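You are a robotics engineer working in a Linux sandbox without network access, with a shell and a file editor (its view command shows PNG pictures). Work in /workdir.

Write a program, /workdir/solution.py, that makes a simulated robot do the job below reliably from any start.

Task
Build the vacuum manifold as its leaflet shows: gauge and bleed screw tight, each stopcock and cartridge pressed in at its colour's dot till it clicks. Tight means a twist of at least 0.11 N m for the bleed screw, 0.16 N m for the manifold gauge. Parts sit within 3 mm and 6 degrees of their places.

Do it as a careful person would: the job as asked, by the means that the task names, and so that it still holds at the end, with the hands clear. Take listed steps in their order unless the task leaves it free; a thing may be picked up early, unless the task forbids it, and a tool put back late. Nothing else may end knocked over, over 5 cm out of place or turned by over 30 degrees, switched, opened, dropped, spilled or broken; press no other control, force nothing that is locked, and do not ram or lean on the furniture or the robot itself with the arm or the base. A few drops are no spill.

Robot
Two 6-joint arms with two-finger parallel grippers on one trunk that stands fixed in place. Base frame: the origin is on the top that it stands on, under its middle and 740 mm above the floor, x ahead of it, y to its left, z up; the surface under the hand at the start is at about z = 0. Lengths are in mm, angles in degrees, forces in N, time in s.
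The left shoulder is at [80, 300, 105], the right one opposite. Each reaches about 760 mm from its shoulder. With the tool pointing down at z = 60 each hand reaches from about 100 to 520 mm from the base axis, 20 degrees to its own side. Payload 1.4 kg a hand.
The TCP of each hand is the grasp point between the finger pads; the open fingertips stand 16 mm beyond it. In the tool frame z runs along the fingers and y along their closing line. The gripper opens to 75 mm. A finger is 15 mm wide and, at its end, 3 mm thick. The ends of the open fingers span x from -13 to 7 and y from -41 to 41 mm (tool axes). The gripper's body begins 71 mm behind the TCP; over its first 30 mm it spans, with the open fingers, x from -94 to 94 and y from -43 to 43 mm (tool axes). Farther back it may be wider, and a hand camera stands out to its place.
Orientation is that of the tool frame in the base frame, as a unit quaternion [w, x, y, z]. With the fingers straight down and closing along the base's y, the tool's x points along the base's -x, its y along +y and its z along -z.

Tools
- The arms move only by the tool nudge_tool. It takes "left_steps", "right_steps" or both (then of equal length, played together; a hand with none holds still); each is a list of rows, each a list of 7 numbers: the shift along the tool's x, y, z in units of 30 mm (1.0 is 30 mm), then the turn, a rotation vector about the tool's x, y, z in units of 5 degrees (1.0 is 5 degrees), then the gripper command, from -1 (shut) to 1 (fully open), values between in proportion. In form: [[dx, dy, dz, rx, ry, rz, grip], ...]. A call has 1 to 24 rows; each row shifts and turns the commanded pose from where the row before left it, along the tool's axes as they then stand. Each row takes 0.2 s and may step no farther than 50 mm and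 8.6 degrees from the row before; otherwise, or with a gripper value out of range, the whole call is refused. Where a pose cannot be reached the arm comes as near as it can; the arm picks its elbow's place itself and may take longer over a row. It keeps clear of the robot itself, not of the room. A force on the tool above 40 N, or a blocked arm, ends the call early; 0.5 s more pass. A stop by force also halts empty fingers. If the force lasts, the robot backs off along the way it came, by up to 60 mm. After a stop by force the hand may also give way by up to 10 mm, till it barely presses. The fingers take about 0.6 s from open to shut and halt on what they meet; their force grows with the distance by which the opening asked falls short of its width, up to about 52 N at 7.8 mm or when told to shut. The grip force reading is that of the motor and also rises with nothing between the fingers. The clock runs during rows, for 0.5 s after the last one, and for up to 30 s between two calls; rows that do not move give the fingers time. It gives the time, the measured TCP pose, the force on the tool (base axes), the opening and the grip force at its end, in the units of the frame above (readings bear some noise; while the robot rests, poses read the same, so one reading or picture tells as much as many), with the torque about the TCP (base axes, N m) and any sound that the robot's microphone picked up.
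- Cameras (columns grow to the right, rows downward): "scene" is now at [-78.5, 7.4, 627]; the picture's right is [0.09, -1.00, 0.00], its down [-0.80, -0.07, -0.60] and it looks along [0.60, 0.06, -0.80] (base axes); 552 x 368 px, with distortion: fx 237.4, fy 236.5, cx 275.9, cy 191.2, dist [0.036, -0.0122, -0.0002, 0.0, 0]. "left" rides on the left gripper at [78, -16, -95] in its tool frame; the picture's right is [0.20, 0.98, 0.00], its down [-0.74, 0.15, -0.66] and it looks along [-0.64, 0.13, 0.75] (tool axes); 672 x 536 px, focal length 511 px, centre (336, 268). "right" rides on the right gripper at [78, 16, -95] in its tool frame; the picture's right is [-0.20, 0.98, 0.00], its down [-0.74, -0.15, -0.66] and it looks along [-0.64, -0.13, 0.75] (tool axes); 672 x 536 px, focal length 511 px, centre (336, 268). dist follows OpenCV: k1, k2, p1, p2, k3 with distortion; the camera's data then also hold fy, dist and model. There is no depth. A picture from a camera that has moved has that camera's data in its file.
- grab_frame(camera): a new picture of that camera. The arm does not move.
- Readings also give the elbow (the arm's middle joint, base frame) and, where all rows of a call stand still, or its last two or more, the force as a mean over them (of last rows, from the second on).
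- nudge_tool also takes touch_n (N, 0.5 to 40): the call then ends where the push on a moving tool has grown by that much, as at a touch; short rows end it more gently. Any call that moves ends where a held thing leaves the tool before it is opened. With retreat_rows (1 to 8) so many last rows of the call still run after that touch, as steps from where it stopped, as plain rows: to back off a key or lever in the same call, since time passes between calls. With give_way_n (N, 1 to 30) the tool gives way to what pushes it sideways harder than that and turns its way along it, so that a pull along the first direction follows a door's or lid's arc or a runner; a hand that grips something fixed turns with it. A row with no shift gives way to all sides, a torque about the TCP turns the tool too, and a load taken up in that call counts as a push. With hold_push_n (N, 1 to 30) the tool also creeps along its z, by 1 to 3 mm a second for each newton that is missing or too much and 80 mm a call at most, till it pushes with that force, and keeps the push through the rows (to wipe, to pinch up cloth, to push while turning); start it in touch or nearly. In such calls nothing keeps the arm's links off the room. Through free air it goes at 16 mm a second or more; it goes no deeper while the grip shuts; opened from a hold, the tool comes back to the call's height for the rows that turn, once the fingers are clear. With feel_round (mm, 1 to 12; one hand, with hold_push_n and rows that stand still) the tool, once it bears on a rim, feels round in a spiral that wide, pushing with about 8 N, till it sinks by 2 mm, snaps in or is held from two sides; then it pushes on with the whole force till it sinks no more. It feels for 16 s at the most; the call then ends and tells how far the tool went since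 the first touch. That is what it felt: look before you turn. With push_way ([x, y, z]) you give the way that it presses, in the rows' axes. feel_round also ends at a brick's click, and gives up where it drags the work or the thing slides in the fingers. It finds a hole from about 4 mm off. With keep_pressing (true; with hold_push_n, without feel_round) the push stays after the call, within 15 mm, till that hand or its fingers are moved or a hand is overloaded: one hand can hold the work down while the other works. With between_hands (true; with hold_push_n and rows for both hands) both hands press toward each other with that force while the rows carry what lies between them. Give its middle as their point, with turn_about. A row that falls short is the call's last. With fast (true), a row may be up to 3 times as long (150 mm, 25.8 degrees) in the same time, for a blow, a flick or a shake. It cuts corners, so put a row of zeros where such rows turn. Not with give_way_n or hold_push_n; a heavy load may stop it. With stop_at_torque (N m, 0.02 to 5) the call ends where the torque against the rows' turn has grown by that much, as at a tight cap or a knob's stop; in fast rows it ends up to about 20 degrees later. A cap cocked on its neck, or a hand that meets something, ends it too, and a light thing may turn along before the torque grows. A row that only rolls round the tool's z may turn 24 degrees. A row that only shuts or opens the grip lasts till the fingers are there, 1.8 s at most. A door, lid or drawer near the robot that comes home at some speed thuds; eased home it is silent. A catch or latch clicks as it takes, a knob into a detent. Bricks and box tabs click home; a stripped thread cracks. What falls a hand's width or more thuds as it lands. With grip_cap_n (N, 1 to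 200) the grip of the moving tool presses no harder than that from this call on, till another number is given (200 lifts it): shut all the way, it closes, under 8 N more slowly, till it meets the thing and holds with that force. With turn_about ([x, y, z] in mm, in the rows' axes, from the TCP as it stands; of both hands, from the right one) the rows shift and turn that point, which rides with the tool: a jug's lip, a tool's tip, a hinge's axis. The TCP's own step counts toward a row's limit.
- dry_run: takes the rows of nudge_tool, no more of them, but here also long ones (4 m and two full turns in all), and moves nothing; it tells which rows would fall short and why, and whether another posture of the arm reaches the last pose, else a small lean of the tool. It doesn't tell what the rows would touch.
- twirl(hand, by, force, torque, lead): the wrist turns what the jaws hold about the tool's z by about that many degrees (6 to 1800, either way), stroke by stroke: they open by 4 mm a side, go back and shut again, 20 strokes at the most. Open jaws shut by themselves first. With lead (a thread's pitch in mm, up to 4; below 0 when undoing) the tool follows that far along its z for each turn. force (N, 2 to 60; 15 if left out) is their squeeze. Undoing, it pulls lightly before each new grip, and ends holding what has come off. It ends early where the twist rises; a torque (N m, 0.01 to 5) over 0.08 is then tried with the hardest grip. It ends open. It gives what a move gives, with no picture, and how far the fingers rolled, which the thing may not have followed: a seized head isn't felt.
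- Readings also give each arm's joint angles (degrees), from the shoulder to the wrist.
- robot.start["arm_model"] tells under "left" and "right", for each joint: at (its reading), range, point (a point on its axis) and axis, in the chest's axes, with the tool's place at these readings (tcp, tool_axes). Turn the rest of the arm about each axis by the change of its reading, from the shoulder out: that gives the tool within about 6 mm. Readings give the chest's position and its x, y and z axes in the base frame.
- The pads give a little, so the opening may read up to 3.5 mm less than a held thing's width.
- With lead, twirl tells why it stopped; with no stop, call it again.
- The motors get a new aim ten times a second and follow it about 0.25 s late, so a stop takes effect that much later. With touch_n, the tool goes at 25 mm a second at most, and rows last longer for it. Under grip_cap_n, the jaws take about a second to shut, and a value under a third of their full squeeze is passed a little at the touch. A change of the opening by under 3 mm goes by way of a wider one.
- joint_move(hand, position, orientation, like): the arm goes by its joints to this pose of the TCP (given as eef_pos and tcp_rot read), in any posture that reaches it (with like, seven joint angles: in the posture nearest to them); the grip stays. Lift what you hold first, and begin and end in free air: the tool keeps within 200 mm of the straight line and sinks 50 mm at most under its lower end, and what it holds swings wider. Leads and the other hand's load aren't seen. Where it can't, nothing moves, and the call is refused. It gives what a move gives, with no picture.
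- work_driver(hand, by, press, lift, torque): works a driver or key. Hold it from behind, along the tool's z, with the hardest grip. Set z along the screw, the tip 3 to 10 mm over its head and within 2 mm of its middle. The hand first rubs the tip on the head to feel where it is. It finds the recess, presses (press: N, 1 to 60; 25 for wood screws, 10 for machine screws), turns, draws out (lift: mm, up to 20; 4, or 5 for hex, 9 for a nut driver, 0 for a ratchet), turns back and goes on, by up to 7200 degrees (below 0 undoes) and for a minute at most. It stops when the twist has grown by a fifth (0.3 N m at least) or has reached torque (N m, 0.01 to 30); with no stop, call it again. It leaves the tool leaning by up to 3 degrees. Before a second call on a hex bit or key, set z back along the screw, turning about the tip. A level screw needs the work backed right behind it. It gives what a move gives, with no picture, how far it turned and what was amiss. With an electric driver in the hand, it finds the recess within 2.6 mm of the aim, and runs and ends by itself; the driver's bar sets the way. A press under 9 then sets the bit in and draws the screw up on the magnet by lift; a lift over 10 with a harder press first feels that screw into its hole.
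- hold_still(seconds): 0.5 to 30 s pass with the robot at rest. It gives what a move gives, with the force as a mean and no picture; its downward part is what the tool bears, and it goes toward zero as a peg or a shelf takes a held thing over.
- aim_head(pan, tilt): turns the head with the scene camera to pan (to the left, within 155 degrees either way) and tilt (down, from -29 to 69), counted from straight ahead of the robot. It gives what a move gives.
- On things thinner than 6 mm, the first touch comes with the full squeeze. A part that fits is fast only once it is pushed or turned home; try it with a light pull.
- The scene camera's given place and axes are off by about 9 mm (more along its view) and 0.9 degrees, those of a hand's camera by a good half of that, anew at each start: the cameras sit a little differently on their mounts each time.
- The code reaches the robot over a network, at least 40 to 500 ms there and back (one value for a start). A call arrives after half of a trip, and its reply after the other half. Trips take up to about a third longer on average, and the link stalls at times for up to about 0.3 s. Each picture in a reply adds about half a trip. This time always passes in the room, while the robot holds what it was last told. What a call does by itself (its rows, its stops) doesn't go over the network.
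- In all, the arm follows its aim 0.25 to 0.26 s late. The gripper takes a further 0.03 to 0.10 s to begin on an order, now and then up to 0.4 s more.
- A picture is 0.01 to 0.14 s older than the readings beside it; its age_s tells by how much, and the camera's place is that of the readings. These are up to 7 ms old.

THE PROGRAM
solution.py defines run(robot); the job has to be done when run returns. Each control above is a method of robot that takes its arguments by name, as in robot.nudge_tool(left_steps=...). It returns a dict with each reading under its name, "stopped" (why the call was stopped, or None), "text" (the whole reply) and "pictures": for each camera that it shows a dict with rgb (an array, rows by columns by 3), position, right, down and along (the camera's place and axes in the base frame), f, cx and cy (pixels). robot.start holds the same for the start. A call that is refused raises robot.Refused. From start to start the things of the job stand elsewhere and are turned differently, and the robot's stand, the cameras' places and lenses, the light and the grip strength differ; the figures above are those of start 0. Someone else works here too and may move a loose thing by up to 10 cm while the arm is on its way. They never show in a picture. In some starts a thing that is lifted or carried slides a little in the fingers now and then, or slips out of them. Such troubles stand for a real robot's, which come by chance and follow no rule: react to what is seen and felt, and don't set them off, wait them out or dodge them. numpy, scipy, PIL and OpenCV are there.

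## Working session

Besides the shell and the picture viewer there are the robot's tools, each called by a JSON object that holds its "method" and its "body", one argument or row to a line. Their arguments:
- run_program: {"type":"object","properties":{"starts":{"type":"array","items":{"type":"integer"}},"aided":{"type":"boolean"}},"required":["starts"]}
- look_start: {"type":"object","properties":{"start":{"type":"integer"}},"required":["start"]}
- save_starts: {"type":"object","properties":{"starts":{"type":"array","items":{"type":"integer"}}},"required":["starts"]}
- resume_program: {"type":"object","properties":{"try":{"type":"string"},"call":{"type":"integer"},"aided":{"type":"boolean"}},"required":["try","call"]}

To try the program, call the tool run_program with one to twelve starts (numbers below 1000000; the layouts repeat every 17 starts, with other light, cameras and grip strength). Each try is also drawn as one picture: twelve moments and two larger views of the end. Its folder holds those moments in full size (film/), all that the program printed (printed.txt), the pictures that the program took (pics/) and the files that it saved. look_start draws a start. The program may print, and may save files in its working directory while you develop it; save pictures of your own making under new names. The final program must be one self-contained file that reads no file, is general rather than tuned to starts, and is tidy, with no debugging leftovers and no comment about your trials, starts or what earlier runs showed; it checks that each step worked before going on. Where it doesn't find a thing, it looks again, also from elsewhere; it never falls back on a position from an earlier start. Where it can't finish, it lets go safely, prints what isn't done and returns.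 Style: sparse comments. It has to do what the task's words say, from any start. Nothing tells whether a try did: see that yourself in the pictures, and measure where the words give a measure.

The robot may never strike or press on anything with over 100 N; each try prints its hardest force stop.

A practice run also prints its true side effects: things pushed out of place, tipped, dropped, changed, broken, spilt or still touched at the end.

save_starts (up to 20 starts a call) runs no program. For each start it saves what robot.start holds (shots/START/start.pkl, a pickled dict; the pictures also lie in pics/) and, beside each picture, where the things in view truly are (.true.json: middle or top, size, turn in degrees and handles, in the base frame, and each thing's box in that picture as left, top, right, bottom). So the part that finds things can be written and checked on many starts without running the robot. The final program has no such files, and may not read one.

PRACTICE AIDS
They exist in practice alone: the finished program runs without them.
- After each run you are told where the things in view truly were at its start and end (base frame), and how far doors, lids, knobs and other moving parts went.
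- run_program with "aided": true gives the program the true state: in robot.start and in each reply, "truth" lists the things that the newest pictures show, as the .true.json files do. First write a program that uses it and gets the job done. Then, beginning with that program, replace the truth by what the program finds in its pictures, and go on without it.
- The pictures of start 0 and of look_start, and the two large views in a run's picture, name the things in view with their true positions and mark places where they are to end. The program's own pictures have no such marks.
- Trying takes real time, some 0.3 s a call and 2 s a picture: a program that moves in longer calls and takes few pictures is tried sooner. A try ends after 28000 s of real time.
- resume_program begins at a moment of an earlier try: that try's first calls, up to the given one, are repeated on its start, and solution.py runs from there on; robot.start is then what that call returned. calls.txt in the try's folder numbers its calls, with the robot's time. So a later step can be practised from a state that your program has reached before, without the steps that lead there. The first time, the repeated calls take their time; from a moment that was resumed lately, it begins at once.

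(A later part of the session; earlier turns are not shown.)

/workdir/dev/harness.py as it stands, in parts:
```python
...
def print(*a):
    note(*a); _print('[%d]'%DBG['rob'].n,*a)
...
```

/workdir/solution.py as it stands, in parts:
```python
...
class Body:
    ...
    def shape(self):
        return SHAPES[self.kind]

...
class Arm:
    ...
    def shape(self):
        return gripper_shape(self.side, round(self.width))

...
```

View /workdir/runs/030_start124/film.png

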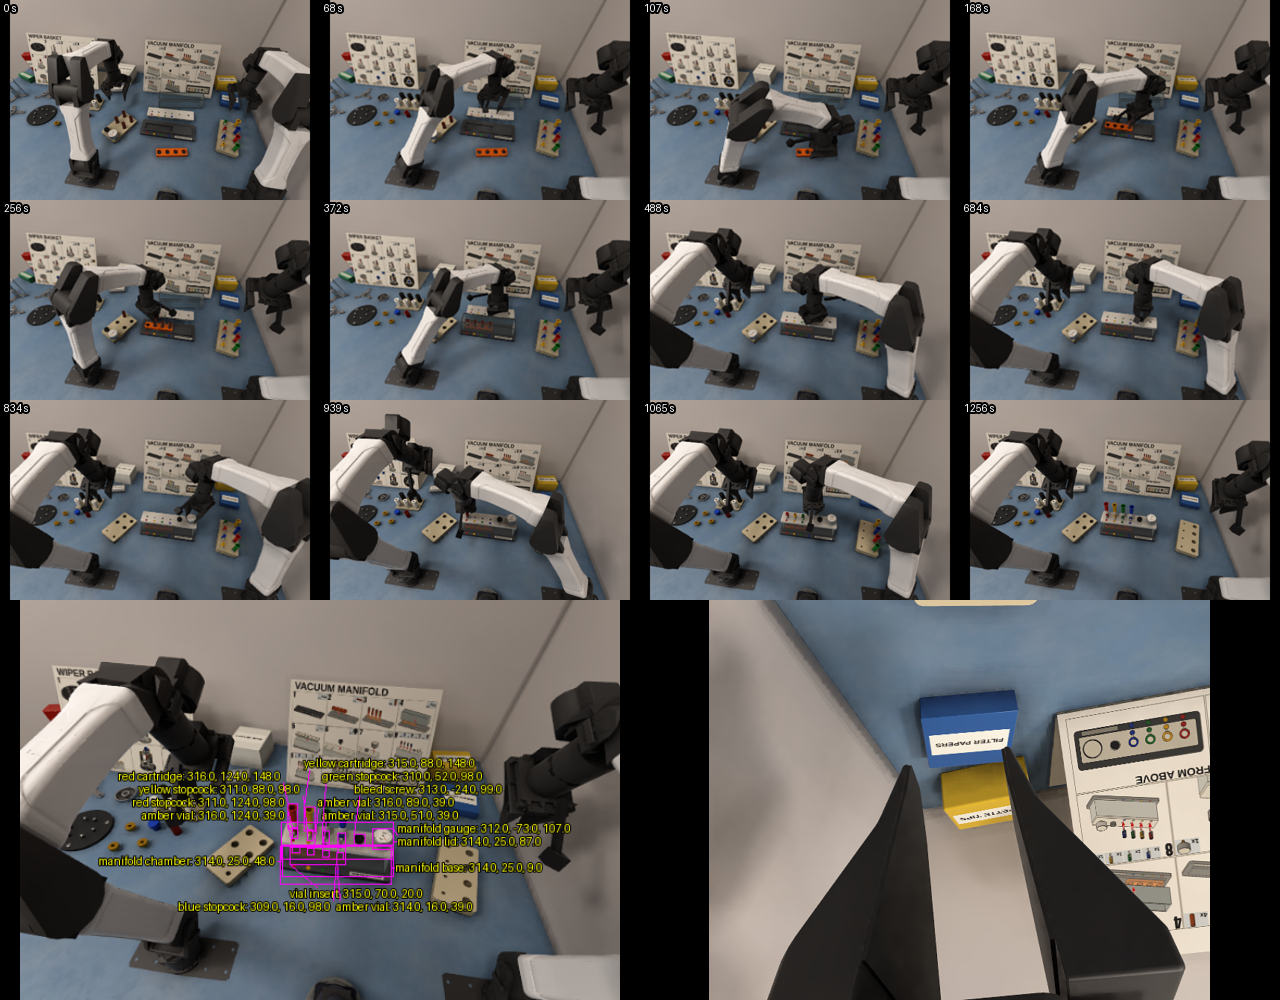

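```bash
cd /workdir; cat > dev/endpics.py <<'E'
import glob,cv2,numpy as np,sys
tiles=[]
for r in sorted(glob.glob('runs/'+sys.argv[1])):
    im=cv2.imread(sorted(glob.glob(r+'/film/*.png'))[-1]); h,w=im.shape[:2]
    c=im[int(h*.40):int(h*.80),int(w*.35):int(w*.75)]
    c=cv2.resize(c,(520,346),interpolation=cv2.INTER_CUBIC); cv2.putText(c,r[-3:],(5,25),0,.8,(0,255,255),2); tiles.append(c)
print(h,w)
while len(tiles)%3: tiles.append(np.zeros_like(tiles[0]))
cv2.imwrite('v/ends030.png',np.vstack([np.hstack(tiles[i:i+3]) for i in range(0,len(tiles),3)]))
E
python dev/endpics.py '030*'; sed -n 1960,2080p solution.py; sed -n 2136,2297p solution.py
```

```text
400 640

        def over(height):
            return self.above(arm, parent, target.moved(np.r_[0, 0, 0, axis * .2 * height]), depth + height)
        for run_up in range(4):
            arm.line(over(hover + 9), 6)
            arm.line(over(hover), 2.5)
            if run_up == 0:
                self.inspect(arm, parent, helpers)
            *off, height = (parent.pose.inv() @ part.pose).p - target.p - Z * depth
            if norm(off) < within + .15 * run_up or height < .7 * hover - 3.3:
                break
        arm.line(over(min(height, -4)), 1.5)

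    def inspect(self, arm, parent, helpers):
        self.check_hold(arm, parent)
        for helper in helpers:
            self.glance(helper, arm.held, parent)

    def enter(self, arm, parent, seat, step, helpers, attempt):
        """One try at getting the held part home in its seat; true if it went."""
        part, world = arm.held, self.world
        (self.hook_in if part.kind in FITS else self.peg_in)(arm, parent, seat, step.depth, helpers, attempt)
        inside = step.depth - (.5 if step.tight else 2.4)
        home = 2.7 if step.tight else 1.3 if part.kind in ('chamber', 'lid') else max(2.2, .3 * step.depth)
        if self.height(part, parent, seat) > inside:
            self.push(arm, parent, seat, 3.5)
        for force in (13, 19, 26) if step.snaps else (4, 8):
            height = self.height(part, parent, seat)
            if height > (step.depth - .7 if step.snaps and force < 20 else inside) and not world.clicked:
                break
            if 3 < height < inside and not world.clicked:
                arm.line(self.above(arm, parent, seat, 0), 4)
            self.push(arm, parent, seat, force)
            if step.tight and self.height(part, parent, seat) > 1.8:
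                self.inspect(arm, parent, helpers)
            if world.clicked if step.snaps else self.height(part, parent, seat) < home:
                return True
        arm.line(self.above(arm, parent, seat, step.depth + 12), 4)
        return False

    def release(self, arm, parent, seat, play=.4):
        part = arm.held
        hold = HOLDS[sort_of(part)]
        arm.command([arm.q + (arm.aim - arm.q) * share for share in (.75, .5, .35, .25)])  # a tug would undo a click
        arm.held, arm.weight, arm.way = None, 0., np.zeros(6)
        part.put(parent, seat, [.45, .45, play, .4, .4, 5 if sort_of(part) == 'stopcock' else .3])
        arm.grip(hold.width + hold.spare)
        arm.rise(30)

    def sits(self, arm, part, seat):
        if part.kind == 'lid' and part not in self.glance(arm):  # it may have slid between the pads on its way in
            part.loosen([6, 1, 2, 1, 1, 1])
        seen = part in self.glance(arm, part)
        if not seen:
            part.loosen([1, 1, 3, 2, 2, 1])
            seen = self.look(arm, part) or self.look(arm, part, 40 * arm.sign)
        off = part.local.minus(seat)
        return seen and abs(self.height(part, part.parent, seat)) < 2.6 and norm(off[:2]) < 2.5 and norm(off[3:]) < 6

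    def install(self, step, attempt):
        """Brings a part into its seat; true if that is all that it needs."""
        part, parent = self.named[step.part], self.named[step.parent]
        if part.parent in self.world.arms:
            part.slide(1.5)
        else:
            self.fetch(part, parent.pose @ step.seat, step.depth, attempt)
        if part.kind == 'lid' and part.local.tilt < 108:
            self.hand_over(part.parent, parent.pose @ step.seat, step.depth)
        arm = part.parent
        # Stood loosely in its port, a stopcock that had fallen over can be taken anew with its handle the right way.
        loosely = arm.steep and sort_of(part) == 'stopcock'
        if loosely:
            step = step._replace(seat=raised(step.seat, 13), depth=8, snaps=False)
        seat = self.facing(arm, parent, step.seat, step.depth)
        if not seat and arm.steep:
            self.put_down(arm)
            raise Trouble(f'the {part.name} has to be taken another way')
        seat = seat or step.seat
        helpers = self.carry(arm, parent, seat, step.depth, attempt > 0 or part.kind in MAJOR)
        self.world.clicked = False
        try:
            if not any(self.enter(arm, parent, seat, step, helpers, i) for i in range(7)):
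                raise Trouble(f'the {part.name} does not go in')
        except Trouble:
            if not (arm.held and self.world.clicked):  # what has clicked in must not be lifted again
                raise
        self.release(arm, parent, seat, 2 if step.snaps else .4)
        seated = not loosely and self.sits(arm, part, seat)
        if loosely or not (seated or self.world.clicked):
            part.lose()
            raise Trouble(f'the {part.name} does not sit in its place yet')
        return seated and self.world.clicked if step.snaps else not step.tight

    def secure(self, step, attempt):
        """Presses once more on a part that has come loose after its click, or stands too high."""
        part, parent = self.named[step.part], self.named[step.parent]
        seat = step.seat @ flat(0, 0, 0, part.local.yaw * any_turn(part))
        plan = self.plan(part, [parent.pose @ seat], 0, attempt)
        if not plan:
            raise Trouble(f'no grasp for the {part.name}')
        arm = plan[0]
        self.take(part, *plan)
        try:
            if not self.world.clicked:
                arm.line(self.above(arm, parent, seat, 0), 2)
            self.push(arm, parent, seat, min(13 + 3 * attempt, 26))
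        finally:
            if arm.held:
                self.release(arm, parent, seat)
        if not self.world.clicked:
            raise Trouble(f'the {part.name} has not clicked in')

    # ------------------------------------------------------------ turning

    def wrench(self, arm, step, pitch, roll):
        """The tool round the knob, leaning by pitch and turned clockwise by roll from the arm's plane."""
        part = self.named[step.part]
        middle = part.parent.pose @ [*part.local.p[:2], step.tight + HOLDS[step.part].height + .5]
        R = hand_axes(arm.bearing(middle) - roll, pitch)
        return Pose(middle - R @ PAD, R)

        arm.line(hover)
        if not (tight and self.sits(arm, part, seat)):
            raise Trouble(f'the {part.name} is not tight')

    # ------------------------------------------------------------ finding a part again

    def peek(self, point, way, distance, before=None):
        """A picture of the point from as near a direction as an arm gets, and apart from a picture before; or None."""
        views = []
        for i, arm in enumerate(self.nearest(point)):
            for turn, pitch, more in itertools.product(range(-100, 101, 20), (-20, -8, 5, 15, 25, 38), (0, 40)):
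                tool = self.viewpoint(arm, point, turn, pitch, distance + more)
                sight = unit(tool @ arm.camera.local.p - point)
                alike = 10 * max(sight @ unit(before.pose.p - point) - .88, 0) if before else 0
                views.append((sight @ unit(way) - alike - .15 * i - more / 1000, arm, tool))
        for _, arm, tool in sorted(views, key=lambda view: -view[0]):
            if arm.solve(tool) is not None:
                with contextlib.suppress(Blocked):
                    self.park(self.other(arm), tool)
                    if self.view(arm, point, [tool]):
                        self.glance(arm)
                        arm.latest.pose, arm.latest.others = arm.camera.pose, self.world.scene()
                        return arm.latest

    @contextlib.contextmanager
    def sparing(self, shape, pose):
        """Keeps the arms off a thing that is not yet known."""
        self.world.room.append((shape, pose))
        try:
            yield
        finally:
            self.world.room.pop()

    def suspects(self, finder, near):
        """Lists of poses, each for one thing that looks like the part; the table is searched outward from near."""
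        if finder.sort in FITS:
            pic = self.head.picture()
            pic.others = self.world.scene()
            yield from finder.fallen(pic, near)
        points = sorted(itertools.product((170, 330, 490), range(-360, 361, 180)), key=lambda xy: norm(xy - near.p[:2]))
        heights = relief(self.world.scene(self.world.arms))
        for way, xy in itertools.product((Z, Z - X + Y, Z - X - Y), [near.p[:2], *points]):
            pic = self.peek(np.r_[xy, heights(np.array(xy)) + 8], way, 290)
            if pic and finder.sort in FITS:
                yield from finder.fallen(pic, Pose(np.r_[xy, 0], near.R))
            elif pic:
                found = [finder.tumbled(pic, spot) for spot in finder.strays(pic)]
                yield from sorted(filter(None, found), key=lambda fits: -fits[0][0])

    def examine(self, finder, fits, holes):
        """Looks at a suspect from two sides; gives its pose if it is the part."""
        guess = fits[0][1]
        point = guess @ finder.middle
        back = unit((self.nearest(point)[0].chain.points[0] - point) * [1, 1, 0])
        ways, distance = [Z + rot(Z * side) @ back for side in (50, -50)], 210
        if finder.sort in FITS:
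            across = np.cross(Z, guess.R[:, 0])
            ways, distance = [Z + across * np.sign(across @ back) * lean for lean in (1.1, 0)], 250
        with self.sparing(finder.shape, guess):
            pics = [self.peek(point, ways[0], distance)]
            pics.append(pics[0] and self.peek(point, ways[1], distance, pics[0]))
        if not all(pics):
            return None
        poses = [pose for _, pose in fits[:6]] + [pose for pose in holes if norm(pose @ finder.middle - point) < 45]
        if finder.sort not in FITS:
            poses += [pose for _, pose in finder.tumbled(pics[0], point - Z * 10)[:5]] + [Pose(point - finder.middle - Z * 10)]
        share, pose = finder.ranked(pics, poses)[0]
        if finder.sort == 'stopcock':
            share, pose = finder.ranked(pics, [pose @ flat(0, 0, 0, spin) for spin in range(0, 360, 30)])[0]
        if finder.sort == 'lid' and (share < .85 or pose.tilt > 35):
            share, pose = finder.any_side(pics, [guess, pose])
        apart = self.world.clearance(pose @ (Z * HOLDS[finder.sort].height)[None], self.world.arms, False)[0] > 2
        return pose if share > finder.shape.need + .12 and (apart or finder.sort in FITS) else None

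    def find(self, step):
        """Looks for a part that has got away; true if it was found."""
        part, seat = self.named[step.part], self.named[step.parent].pose @ step.seat
        finder, holes = Finder(self.world, part), [seat, raised(seat, .7 * step.depth), self.homes.get(part, part.pose)]
        for arm in self.world.arms:
            arm.grip(OPEN)
        poses = (self.examine(finder, fits, holes) for fits in self.suspects(finder, part.pose)
                 if fits and fits[0][0] > part.shape.need)
        pose = next(filter(None, poses), None)
        if pose:
            part.put(None, self.mouth_up(finder, pose) if part.kind == 'vial' else pose, [1.2, 1.2, 1.2, 1.5, 1.5, 1.5])
            off = pose.p - seat.p
            if (step.tight or step.snaps and self.world.clicked) and norm(off[:2]) < 3 and off[2] < 3 and pose.tilt < 8:
                part.pass_to(self.named[step.parent])
            self.world.things.append(part)
        else:
            print(f'the {part.name} is nowhere to be seen')
        return bool(pose)

    def mouth_up(self, finder, pose):
        """The pose of a vial, turned end for end if its bottom was taken for its top."""
        ends = [pose, pose @ Pose(Z * 55, rot(X * 180))]
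        middle = pose @ (Z * 27.5)
        ends.sort(key=lambda end: -end.R[:, 2] @ (2.5 * Z + unit(self.nearest(middle)[0].chain.points[0] - middle)))
        with self.sparing(finder.shape, pose):
            pic = self.peek(ends[0] @ (Z * 55), ends[0].R[:, 2] + .4 * Z, 200)
        if pic is None:
            raise Trouble('the mouth of the vial cannot be seen')
        return ends[not finder.is_mouth(pic, finder.fit([pic], ends[0])[1])]

    # ------------------------------------------------------------ the whole

    def recover(self):
        """Brings the hands into the open after something went wrong."""
        for arm in self.world.arms:
            with contextlib.suppress(Trouble):
                if not arm.held and arm.width > arm.opening + 1:
                    arm.command([arm.q])
                    arm.grip(arm.width + 14)
                if arm.gaps([arm.q])[0] < 40:
                    arm.rise(35)
        for arm in self.world.arms * 2:
            if not arm.held:
                with contextlib.suppress(Trouble):
                    self.park(arm)

    def let_go(self):
        """Lays down whatever a hand still holds."""
        for arm in self.world.arms:
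            if arm.held:
                self.put_down(arm)

    def do(self, step):
        part, parent = self.named[step.part], self.named[step.parent]
        self.world.clicked = False
        for attempt in range(10):
            try:
                if attempt in (4, 6, 8):
                    self.let_go()
                self.check_table()
                if attempt and part.kind == 'chamber' and part.parent is None and part in self.world.things:
                    part.slide(6)
                    self.measure(part)
                if not all(self.named[other.part] in self.world.things or self.find(other) for other in LEAFLET):
                    break
                if part.parent is not parent and self.install(step, attempt):
                    return
                return self.tighten(step) if step.tight else self.secure(step, attempt) if step.snaps else None
            except (Trouble, self.robot.Refused) as trouble:
                print(f'{trouble}; trying again')
                self.recover()
        raise Trouble(f'the {step.part} could not be fitted')


def run(robot):
    job, left = Job(robot), list(LEAFLET)
    try:
        job.survey()
        while left:
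            job.do(left[0])
            del left[0]
    except (Trouble, robot.Refused) as trouble:
        print(f'{trouble}. Not done: ' + ', '.join(step.part for step in left))
        with contextlib.suppress(Trouble, robot.Refused):
            job.let_go()
    else:
        print('The manifold is built.')
    job.recover()
```

View /workdir/v/ends030.png

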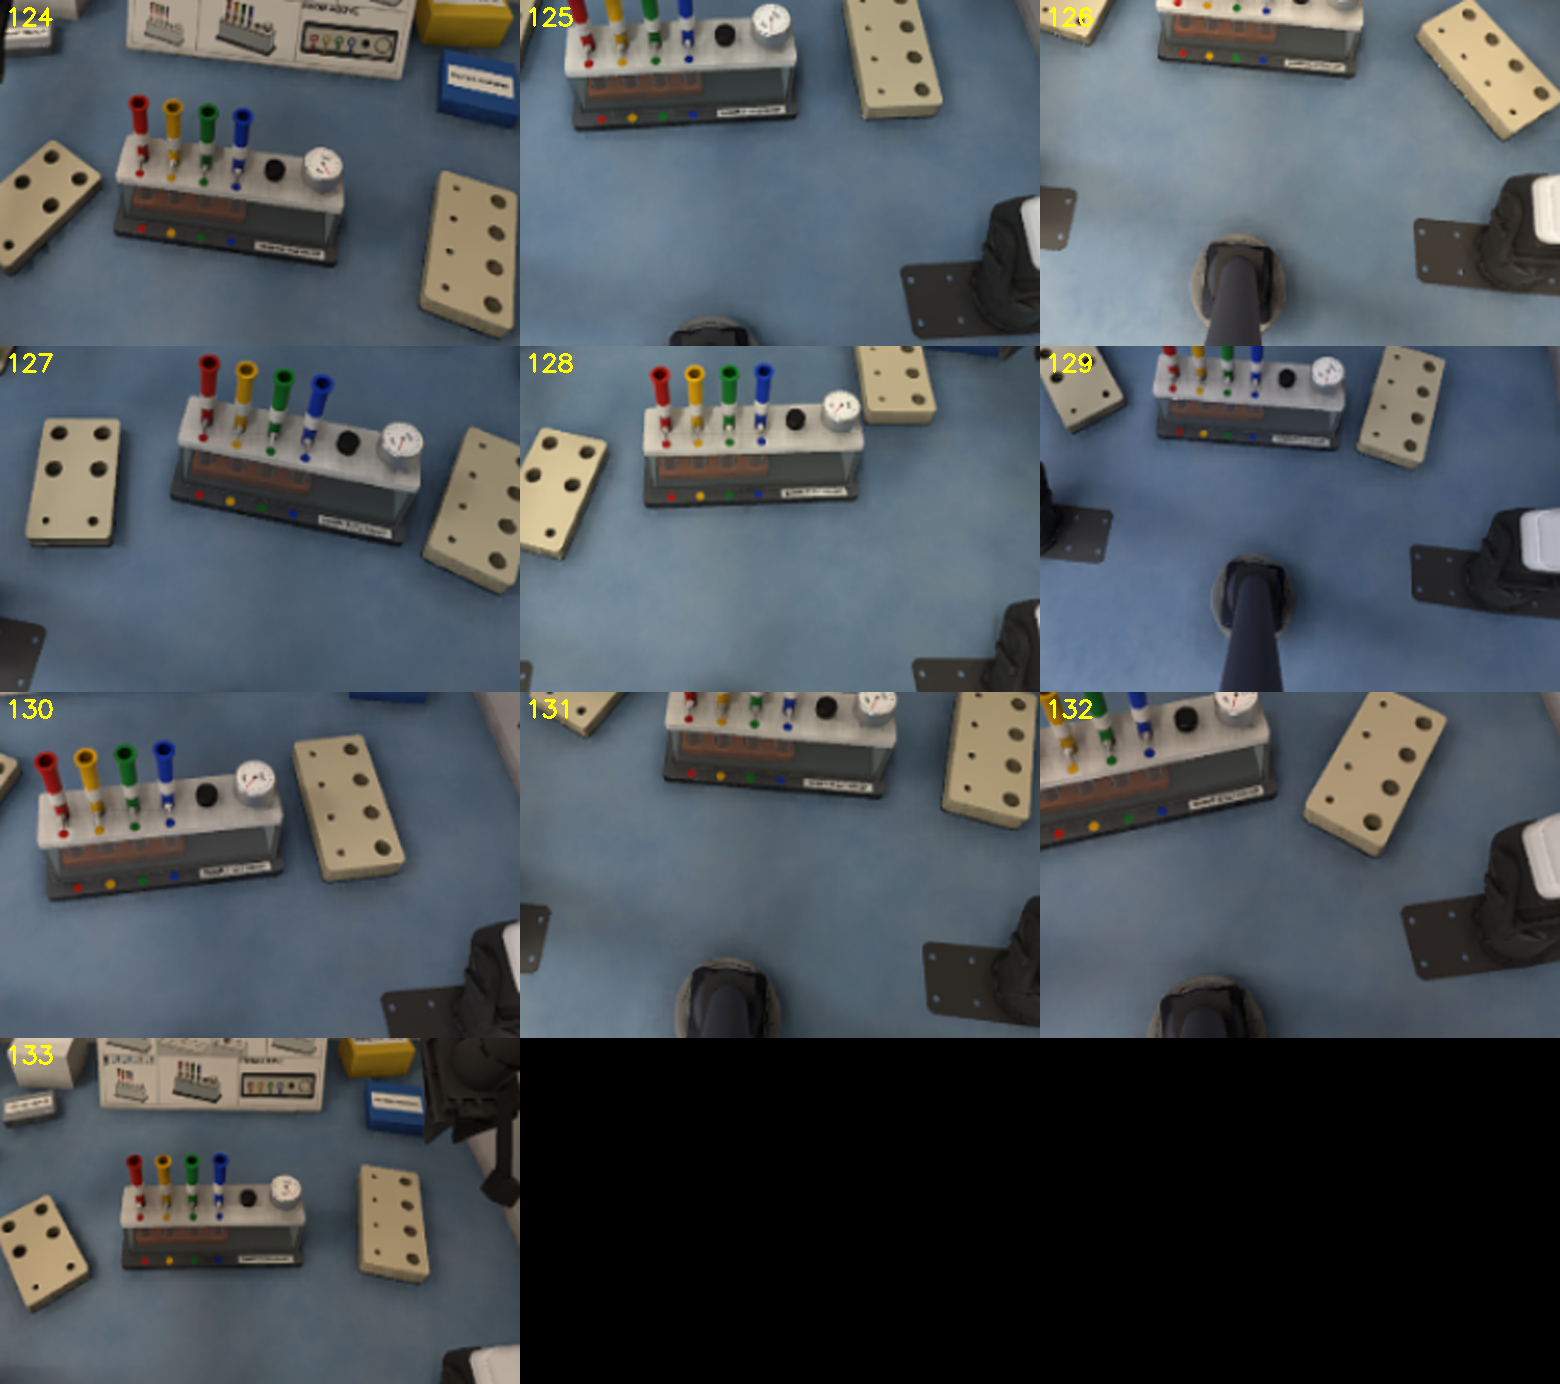

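```bash
cd /workdir; cat > dev/endpics2.py <<'E'
import glob,cv2,numpy as np,sys
tiles=[]
for s in (125,126,129,131,132):
    r=f'runs/030_start{s}'
    im=cv2.imread(sorted(glob.glob(r+'/film/*.png'))[-1]); h,w=im.shape[:2]
    c=im[int(h*.22):int(h*.62),int(w*.27):int(w*.67)]
    c=cv2.resize(c,(520,346),interpolation=cv2.INTER_CUBIC); cv2.putText(c,r[-3:],(5,25),0,.8,(0,255,255),2); tiles.append(c)
while len(tiles)%3: tiles.append(np.zeros_like(tiles[0]))
cv2.imwrite('v/ends030b.png',np.vstack([np.hstack(tiles[i:i+3]) for i in range(0,len(tiles),3)]))
E
python dev/endpics2.py; for s in 129 130 133; do ls runs/030_start$s/film | tr '\n' ' '; echo; ls runs/030_start$s/pics/*.png | xargs -n1 basename | awk -F_ '$1>120 && $1<260' | tr '\n' ' '; echo; done
```

```text
00_0s.png 01_71s.png 02_121s.png 03_190s.png 04_283s.png 05_389s.png 06_526s.png 07_700s.png 08_834s.png 09_1009s.png 10_1217s.png 11_1396s.png 
121_left.png 123_left.png 128_left.png 133_left.png 136_left.png 146_left.png 147_scene.png 150_left.png 152_left.png 157_left.png 160_left.png 164_left.png 176_left.png 177_scene.png 180_left.png 182_left.png 187_left.png 190_left.png 193_left.png 201_left.png 202_scene.png 207_right.png 209_right.png 217_right.png 220_right.png 224_left.png 226_right.png 227_left.png 235_right.png 236_scene.png 241_right.png 243_right.png 251_right.png 254_right.png 257_left.png 259_right.png 
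00_0s.png 01_65s.png 02_111s.png 03_177s.png 04_273s.png 05_406s.png 06_541s.png 07_713s.png 08_887s.png 09_999s.png 10_1162s.png 11_1376s.png 
121_left.png 122_scene.png 125_left.png 127_left.png 135_left.png 139_left.png 142_left.png 152_left.png 153_scene.png 156_left.png 158_left.png 163_left.png 166_left.png 169_left.png 179_left.png 180_scene.png 183_left.png 185_left.png 191_left.png 194_left.png 197_left.png 209_left.png 210_scene.png 215_right.png 217_right.png 222_right.png 225_right.png 228_left.png 230_right.png 231_left.png 240_right.png 241_scene.png 246_right.png 248_right.png 255_right.png 258_right.png 
00_0s.png 01_77s.png 02_113s.png 03_178s.png 04_263s.png 05_361s.png 06_492s.png 07_687s.png 08_848s.png 09_1005s.png 10_1129s.png 11_1310s.png 
121_left.png 125_left.png 135_left.png 136_scene.png 139_left.png 141_left.png 146_left.png 149_left.png 152_left.png 162_left.png 163_scene.png 166_left.png 168_left.png 172_left.png 176_left.png 179_left.png 189_left.png 190_scene.png 193_left.png 195_left.png 199_left.png 203_left.png 206_left.png 216_left.png 217_scene.png 220_scene.png 223_left.png 225_left.png 228_scene.png 231_left.png 236_right.png 238_right.png 246_right.png 249_right.png 253_left.png 255_right.png 256_left.png 
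```

View /workdir/v/ends030b.png

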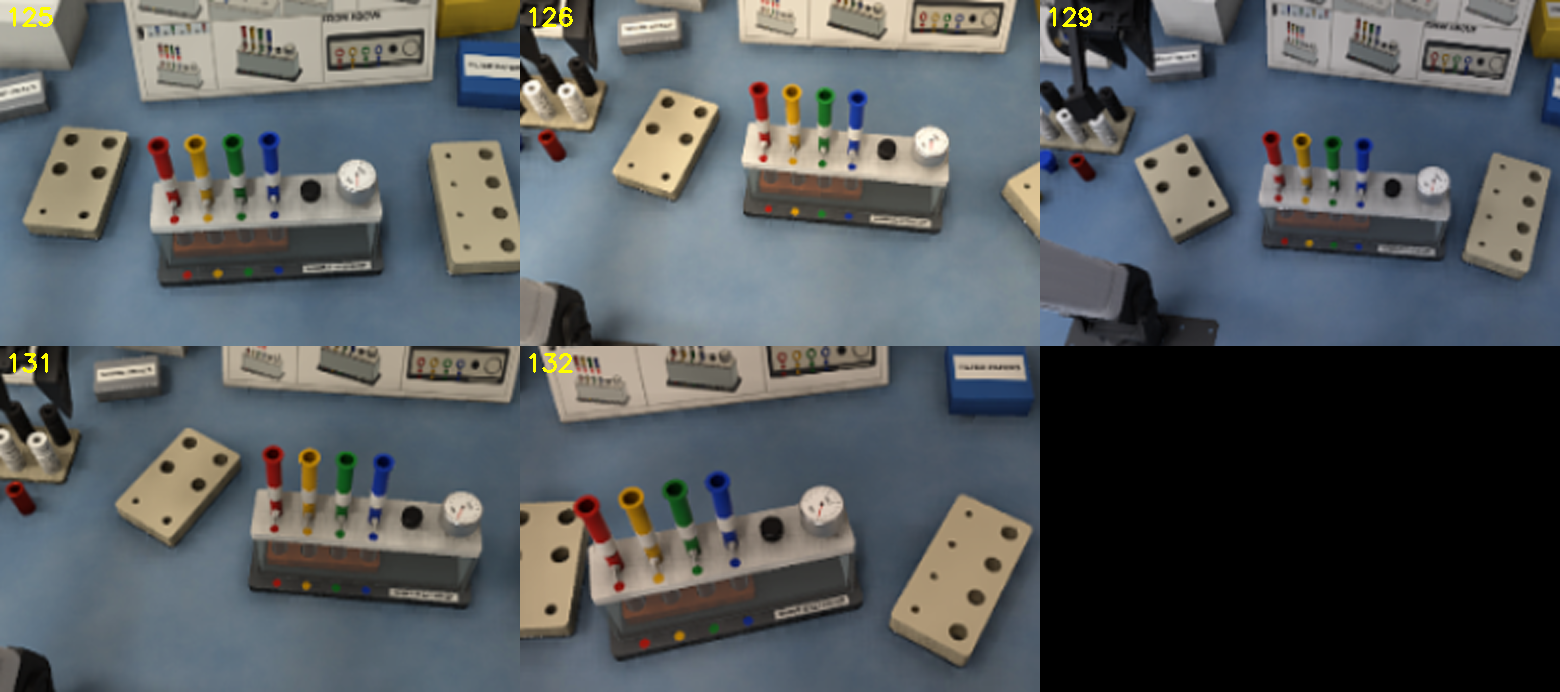

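```bash
cd /workdir; python - <<'E'
import cv2,numpy as np
rows=[]
for names in ((('129','201_left'),('130','209_left'),('133','216_left')),(('129','227_left'),('130','231_left'),('133','256_left'))):
    t=[]
    for s,n in names:
        im=cv2.resize(cv2.imread(f'runs/030_start{s}/pics/{n}.png'),(520,415)); cv2.putText(im,s+' '+n,(5,25),0,.7,(0,255,255),2); t.append(im)
    rows.append(np.hstack(t))
cv2.imwrite('v/vials030.png',np.vstack(rows))
E
cmp solution.py runs/030_start133/solution.py && echo same; grep -n "#" solution.py | grep -v -- "-----" | cut -c1-170; head -30 solution.py; python -m pyflakes solution.py 2>&1 | head
```

```text
same
110:BEYOND = np.triu(np.ones((6, 6))) * [0, 1.47, .98, .47, .4, .7]  # kg of the links that each joint bears
612:    # Shiny things, and those held up against the room, may be lighter or darker than what is behind them.
1404:        return max(fits, key=lambda fit: fit[0] + .08 * (fit[1].tilt < 35))  # upright, it has to show its dots as well
1410:        if self.sort in FITS and abs(pose.tilt - 90) < 30:  # it stands on its edge only on something flat
1457:# Length and width of the long parts where they fit, and whether they go into (1) or over (-1) their seats.
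1459:# The way of their leading corner (x, y, z from the rim's corner) and how much they pitch and roll meanwhile.
1463:ON_BACK = Pose(Z * 24, rot(X * 180))  # turns the lid over so that its plate stays in place
1469:# A part goes depth mm into its parent; a threaded one then ends at the height tight.
1572:        self.measure(self.named['chamber'])  # being clear, it shows poorly from afar
1958:        # A thread that has caught must not be lifted for another run-up: it would take the lid along.
2003:        arm.command([arm.q + (arm.aim - arm.q) * share for share in (.75, .5, .35, .25)])  # a tug would undo a click
2010:        if part.kind == 'lid' and part not in self.glance(arm):  # it may have slid between the pads on its way in
2029:        # Stood loosely in its port, a stopcock that had fallen over can be taken anew with its handle the right way.
2044:            if not (arm.held and self.world.clicked):  # what has clicked in must not be lifted again
"""Builds the vacuum manifold in the order of its leaflet.

Edge models of the parts are fitted to the pictures. One Kalman filter holds the poses of the parts
together with the errors of the cameras and the arms, so that every picture corrects them all.
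"""
import contextlib
import copy
import itertools
import re
from collections import Counter, namedtuple
from functools import lru_cache

import cv2
import numpy as np
from scipy.linalg import block_diag
from scipy.spatial import ConvexHull
from scipy.spatial.distance import cdist
from scipy.spatial.transform import Rotation

X, Y, Z = np.eye(3)
DEG = np.pi / 180


# ---------------------------------------------------------------- geometry

def unit(v):
    v = np.asarray(v, float)
    return v / np.maximum(np.linalg.norm(v, axis=-1, keepdims=True), 1e-12)


python3.13: No module named pyflakes
```

View /workdir/v/vials030.png

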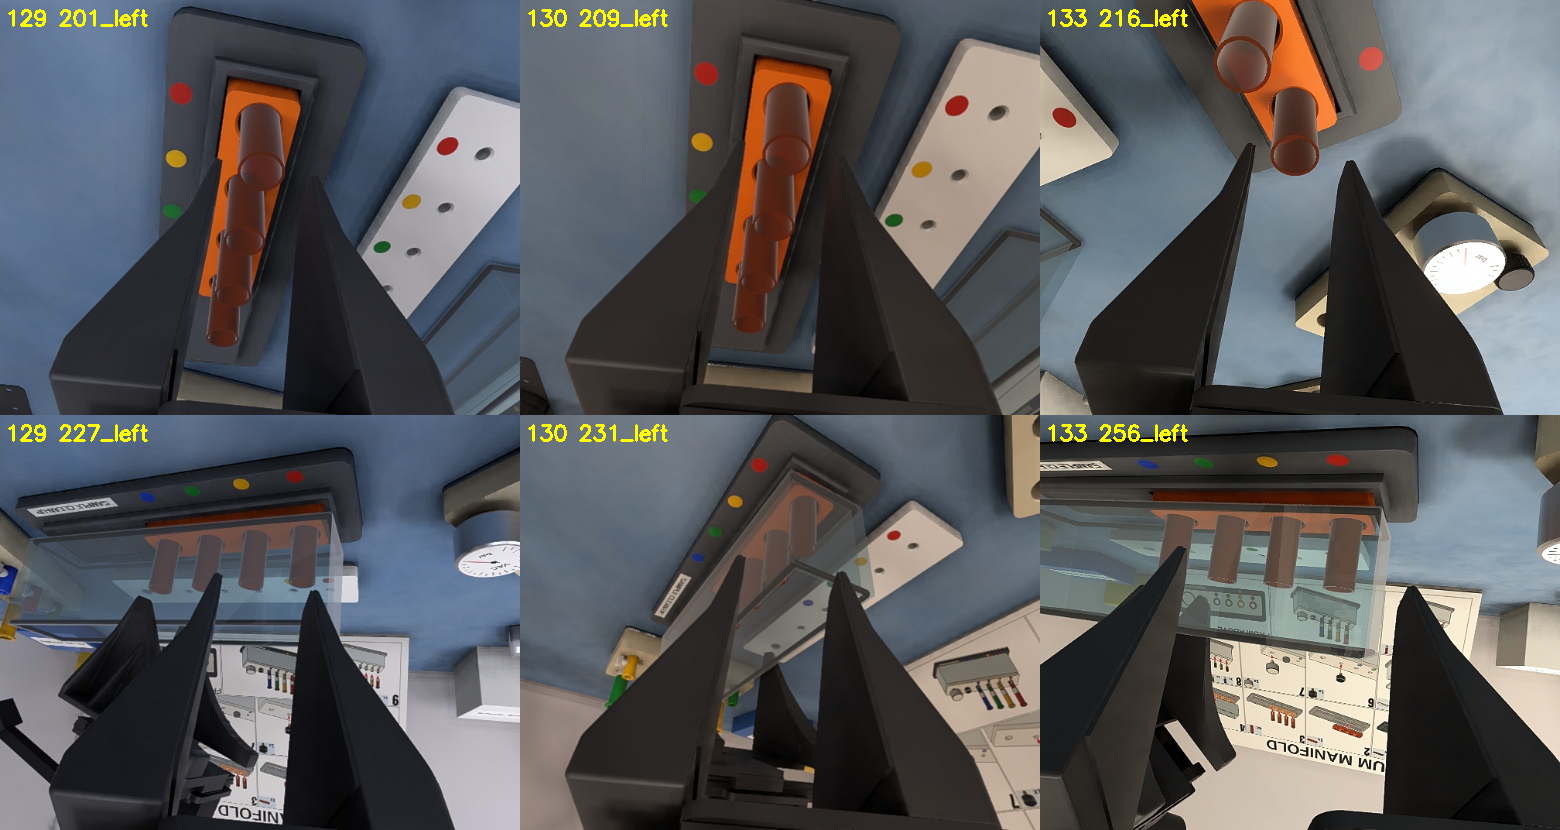

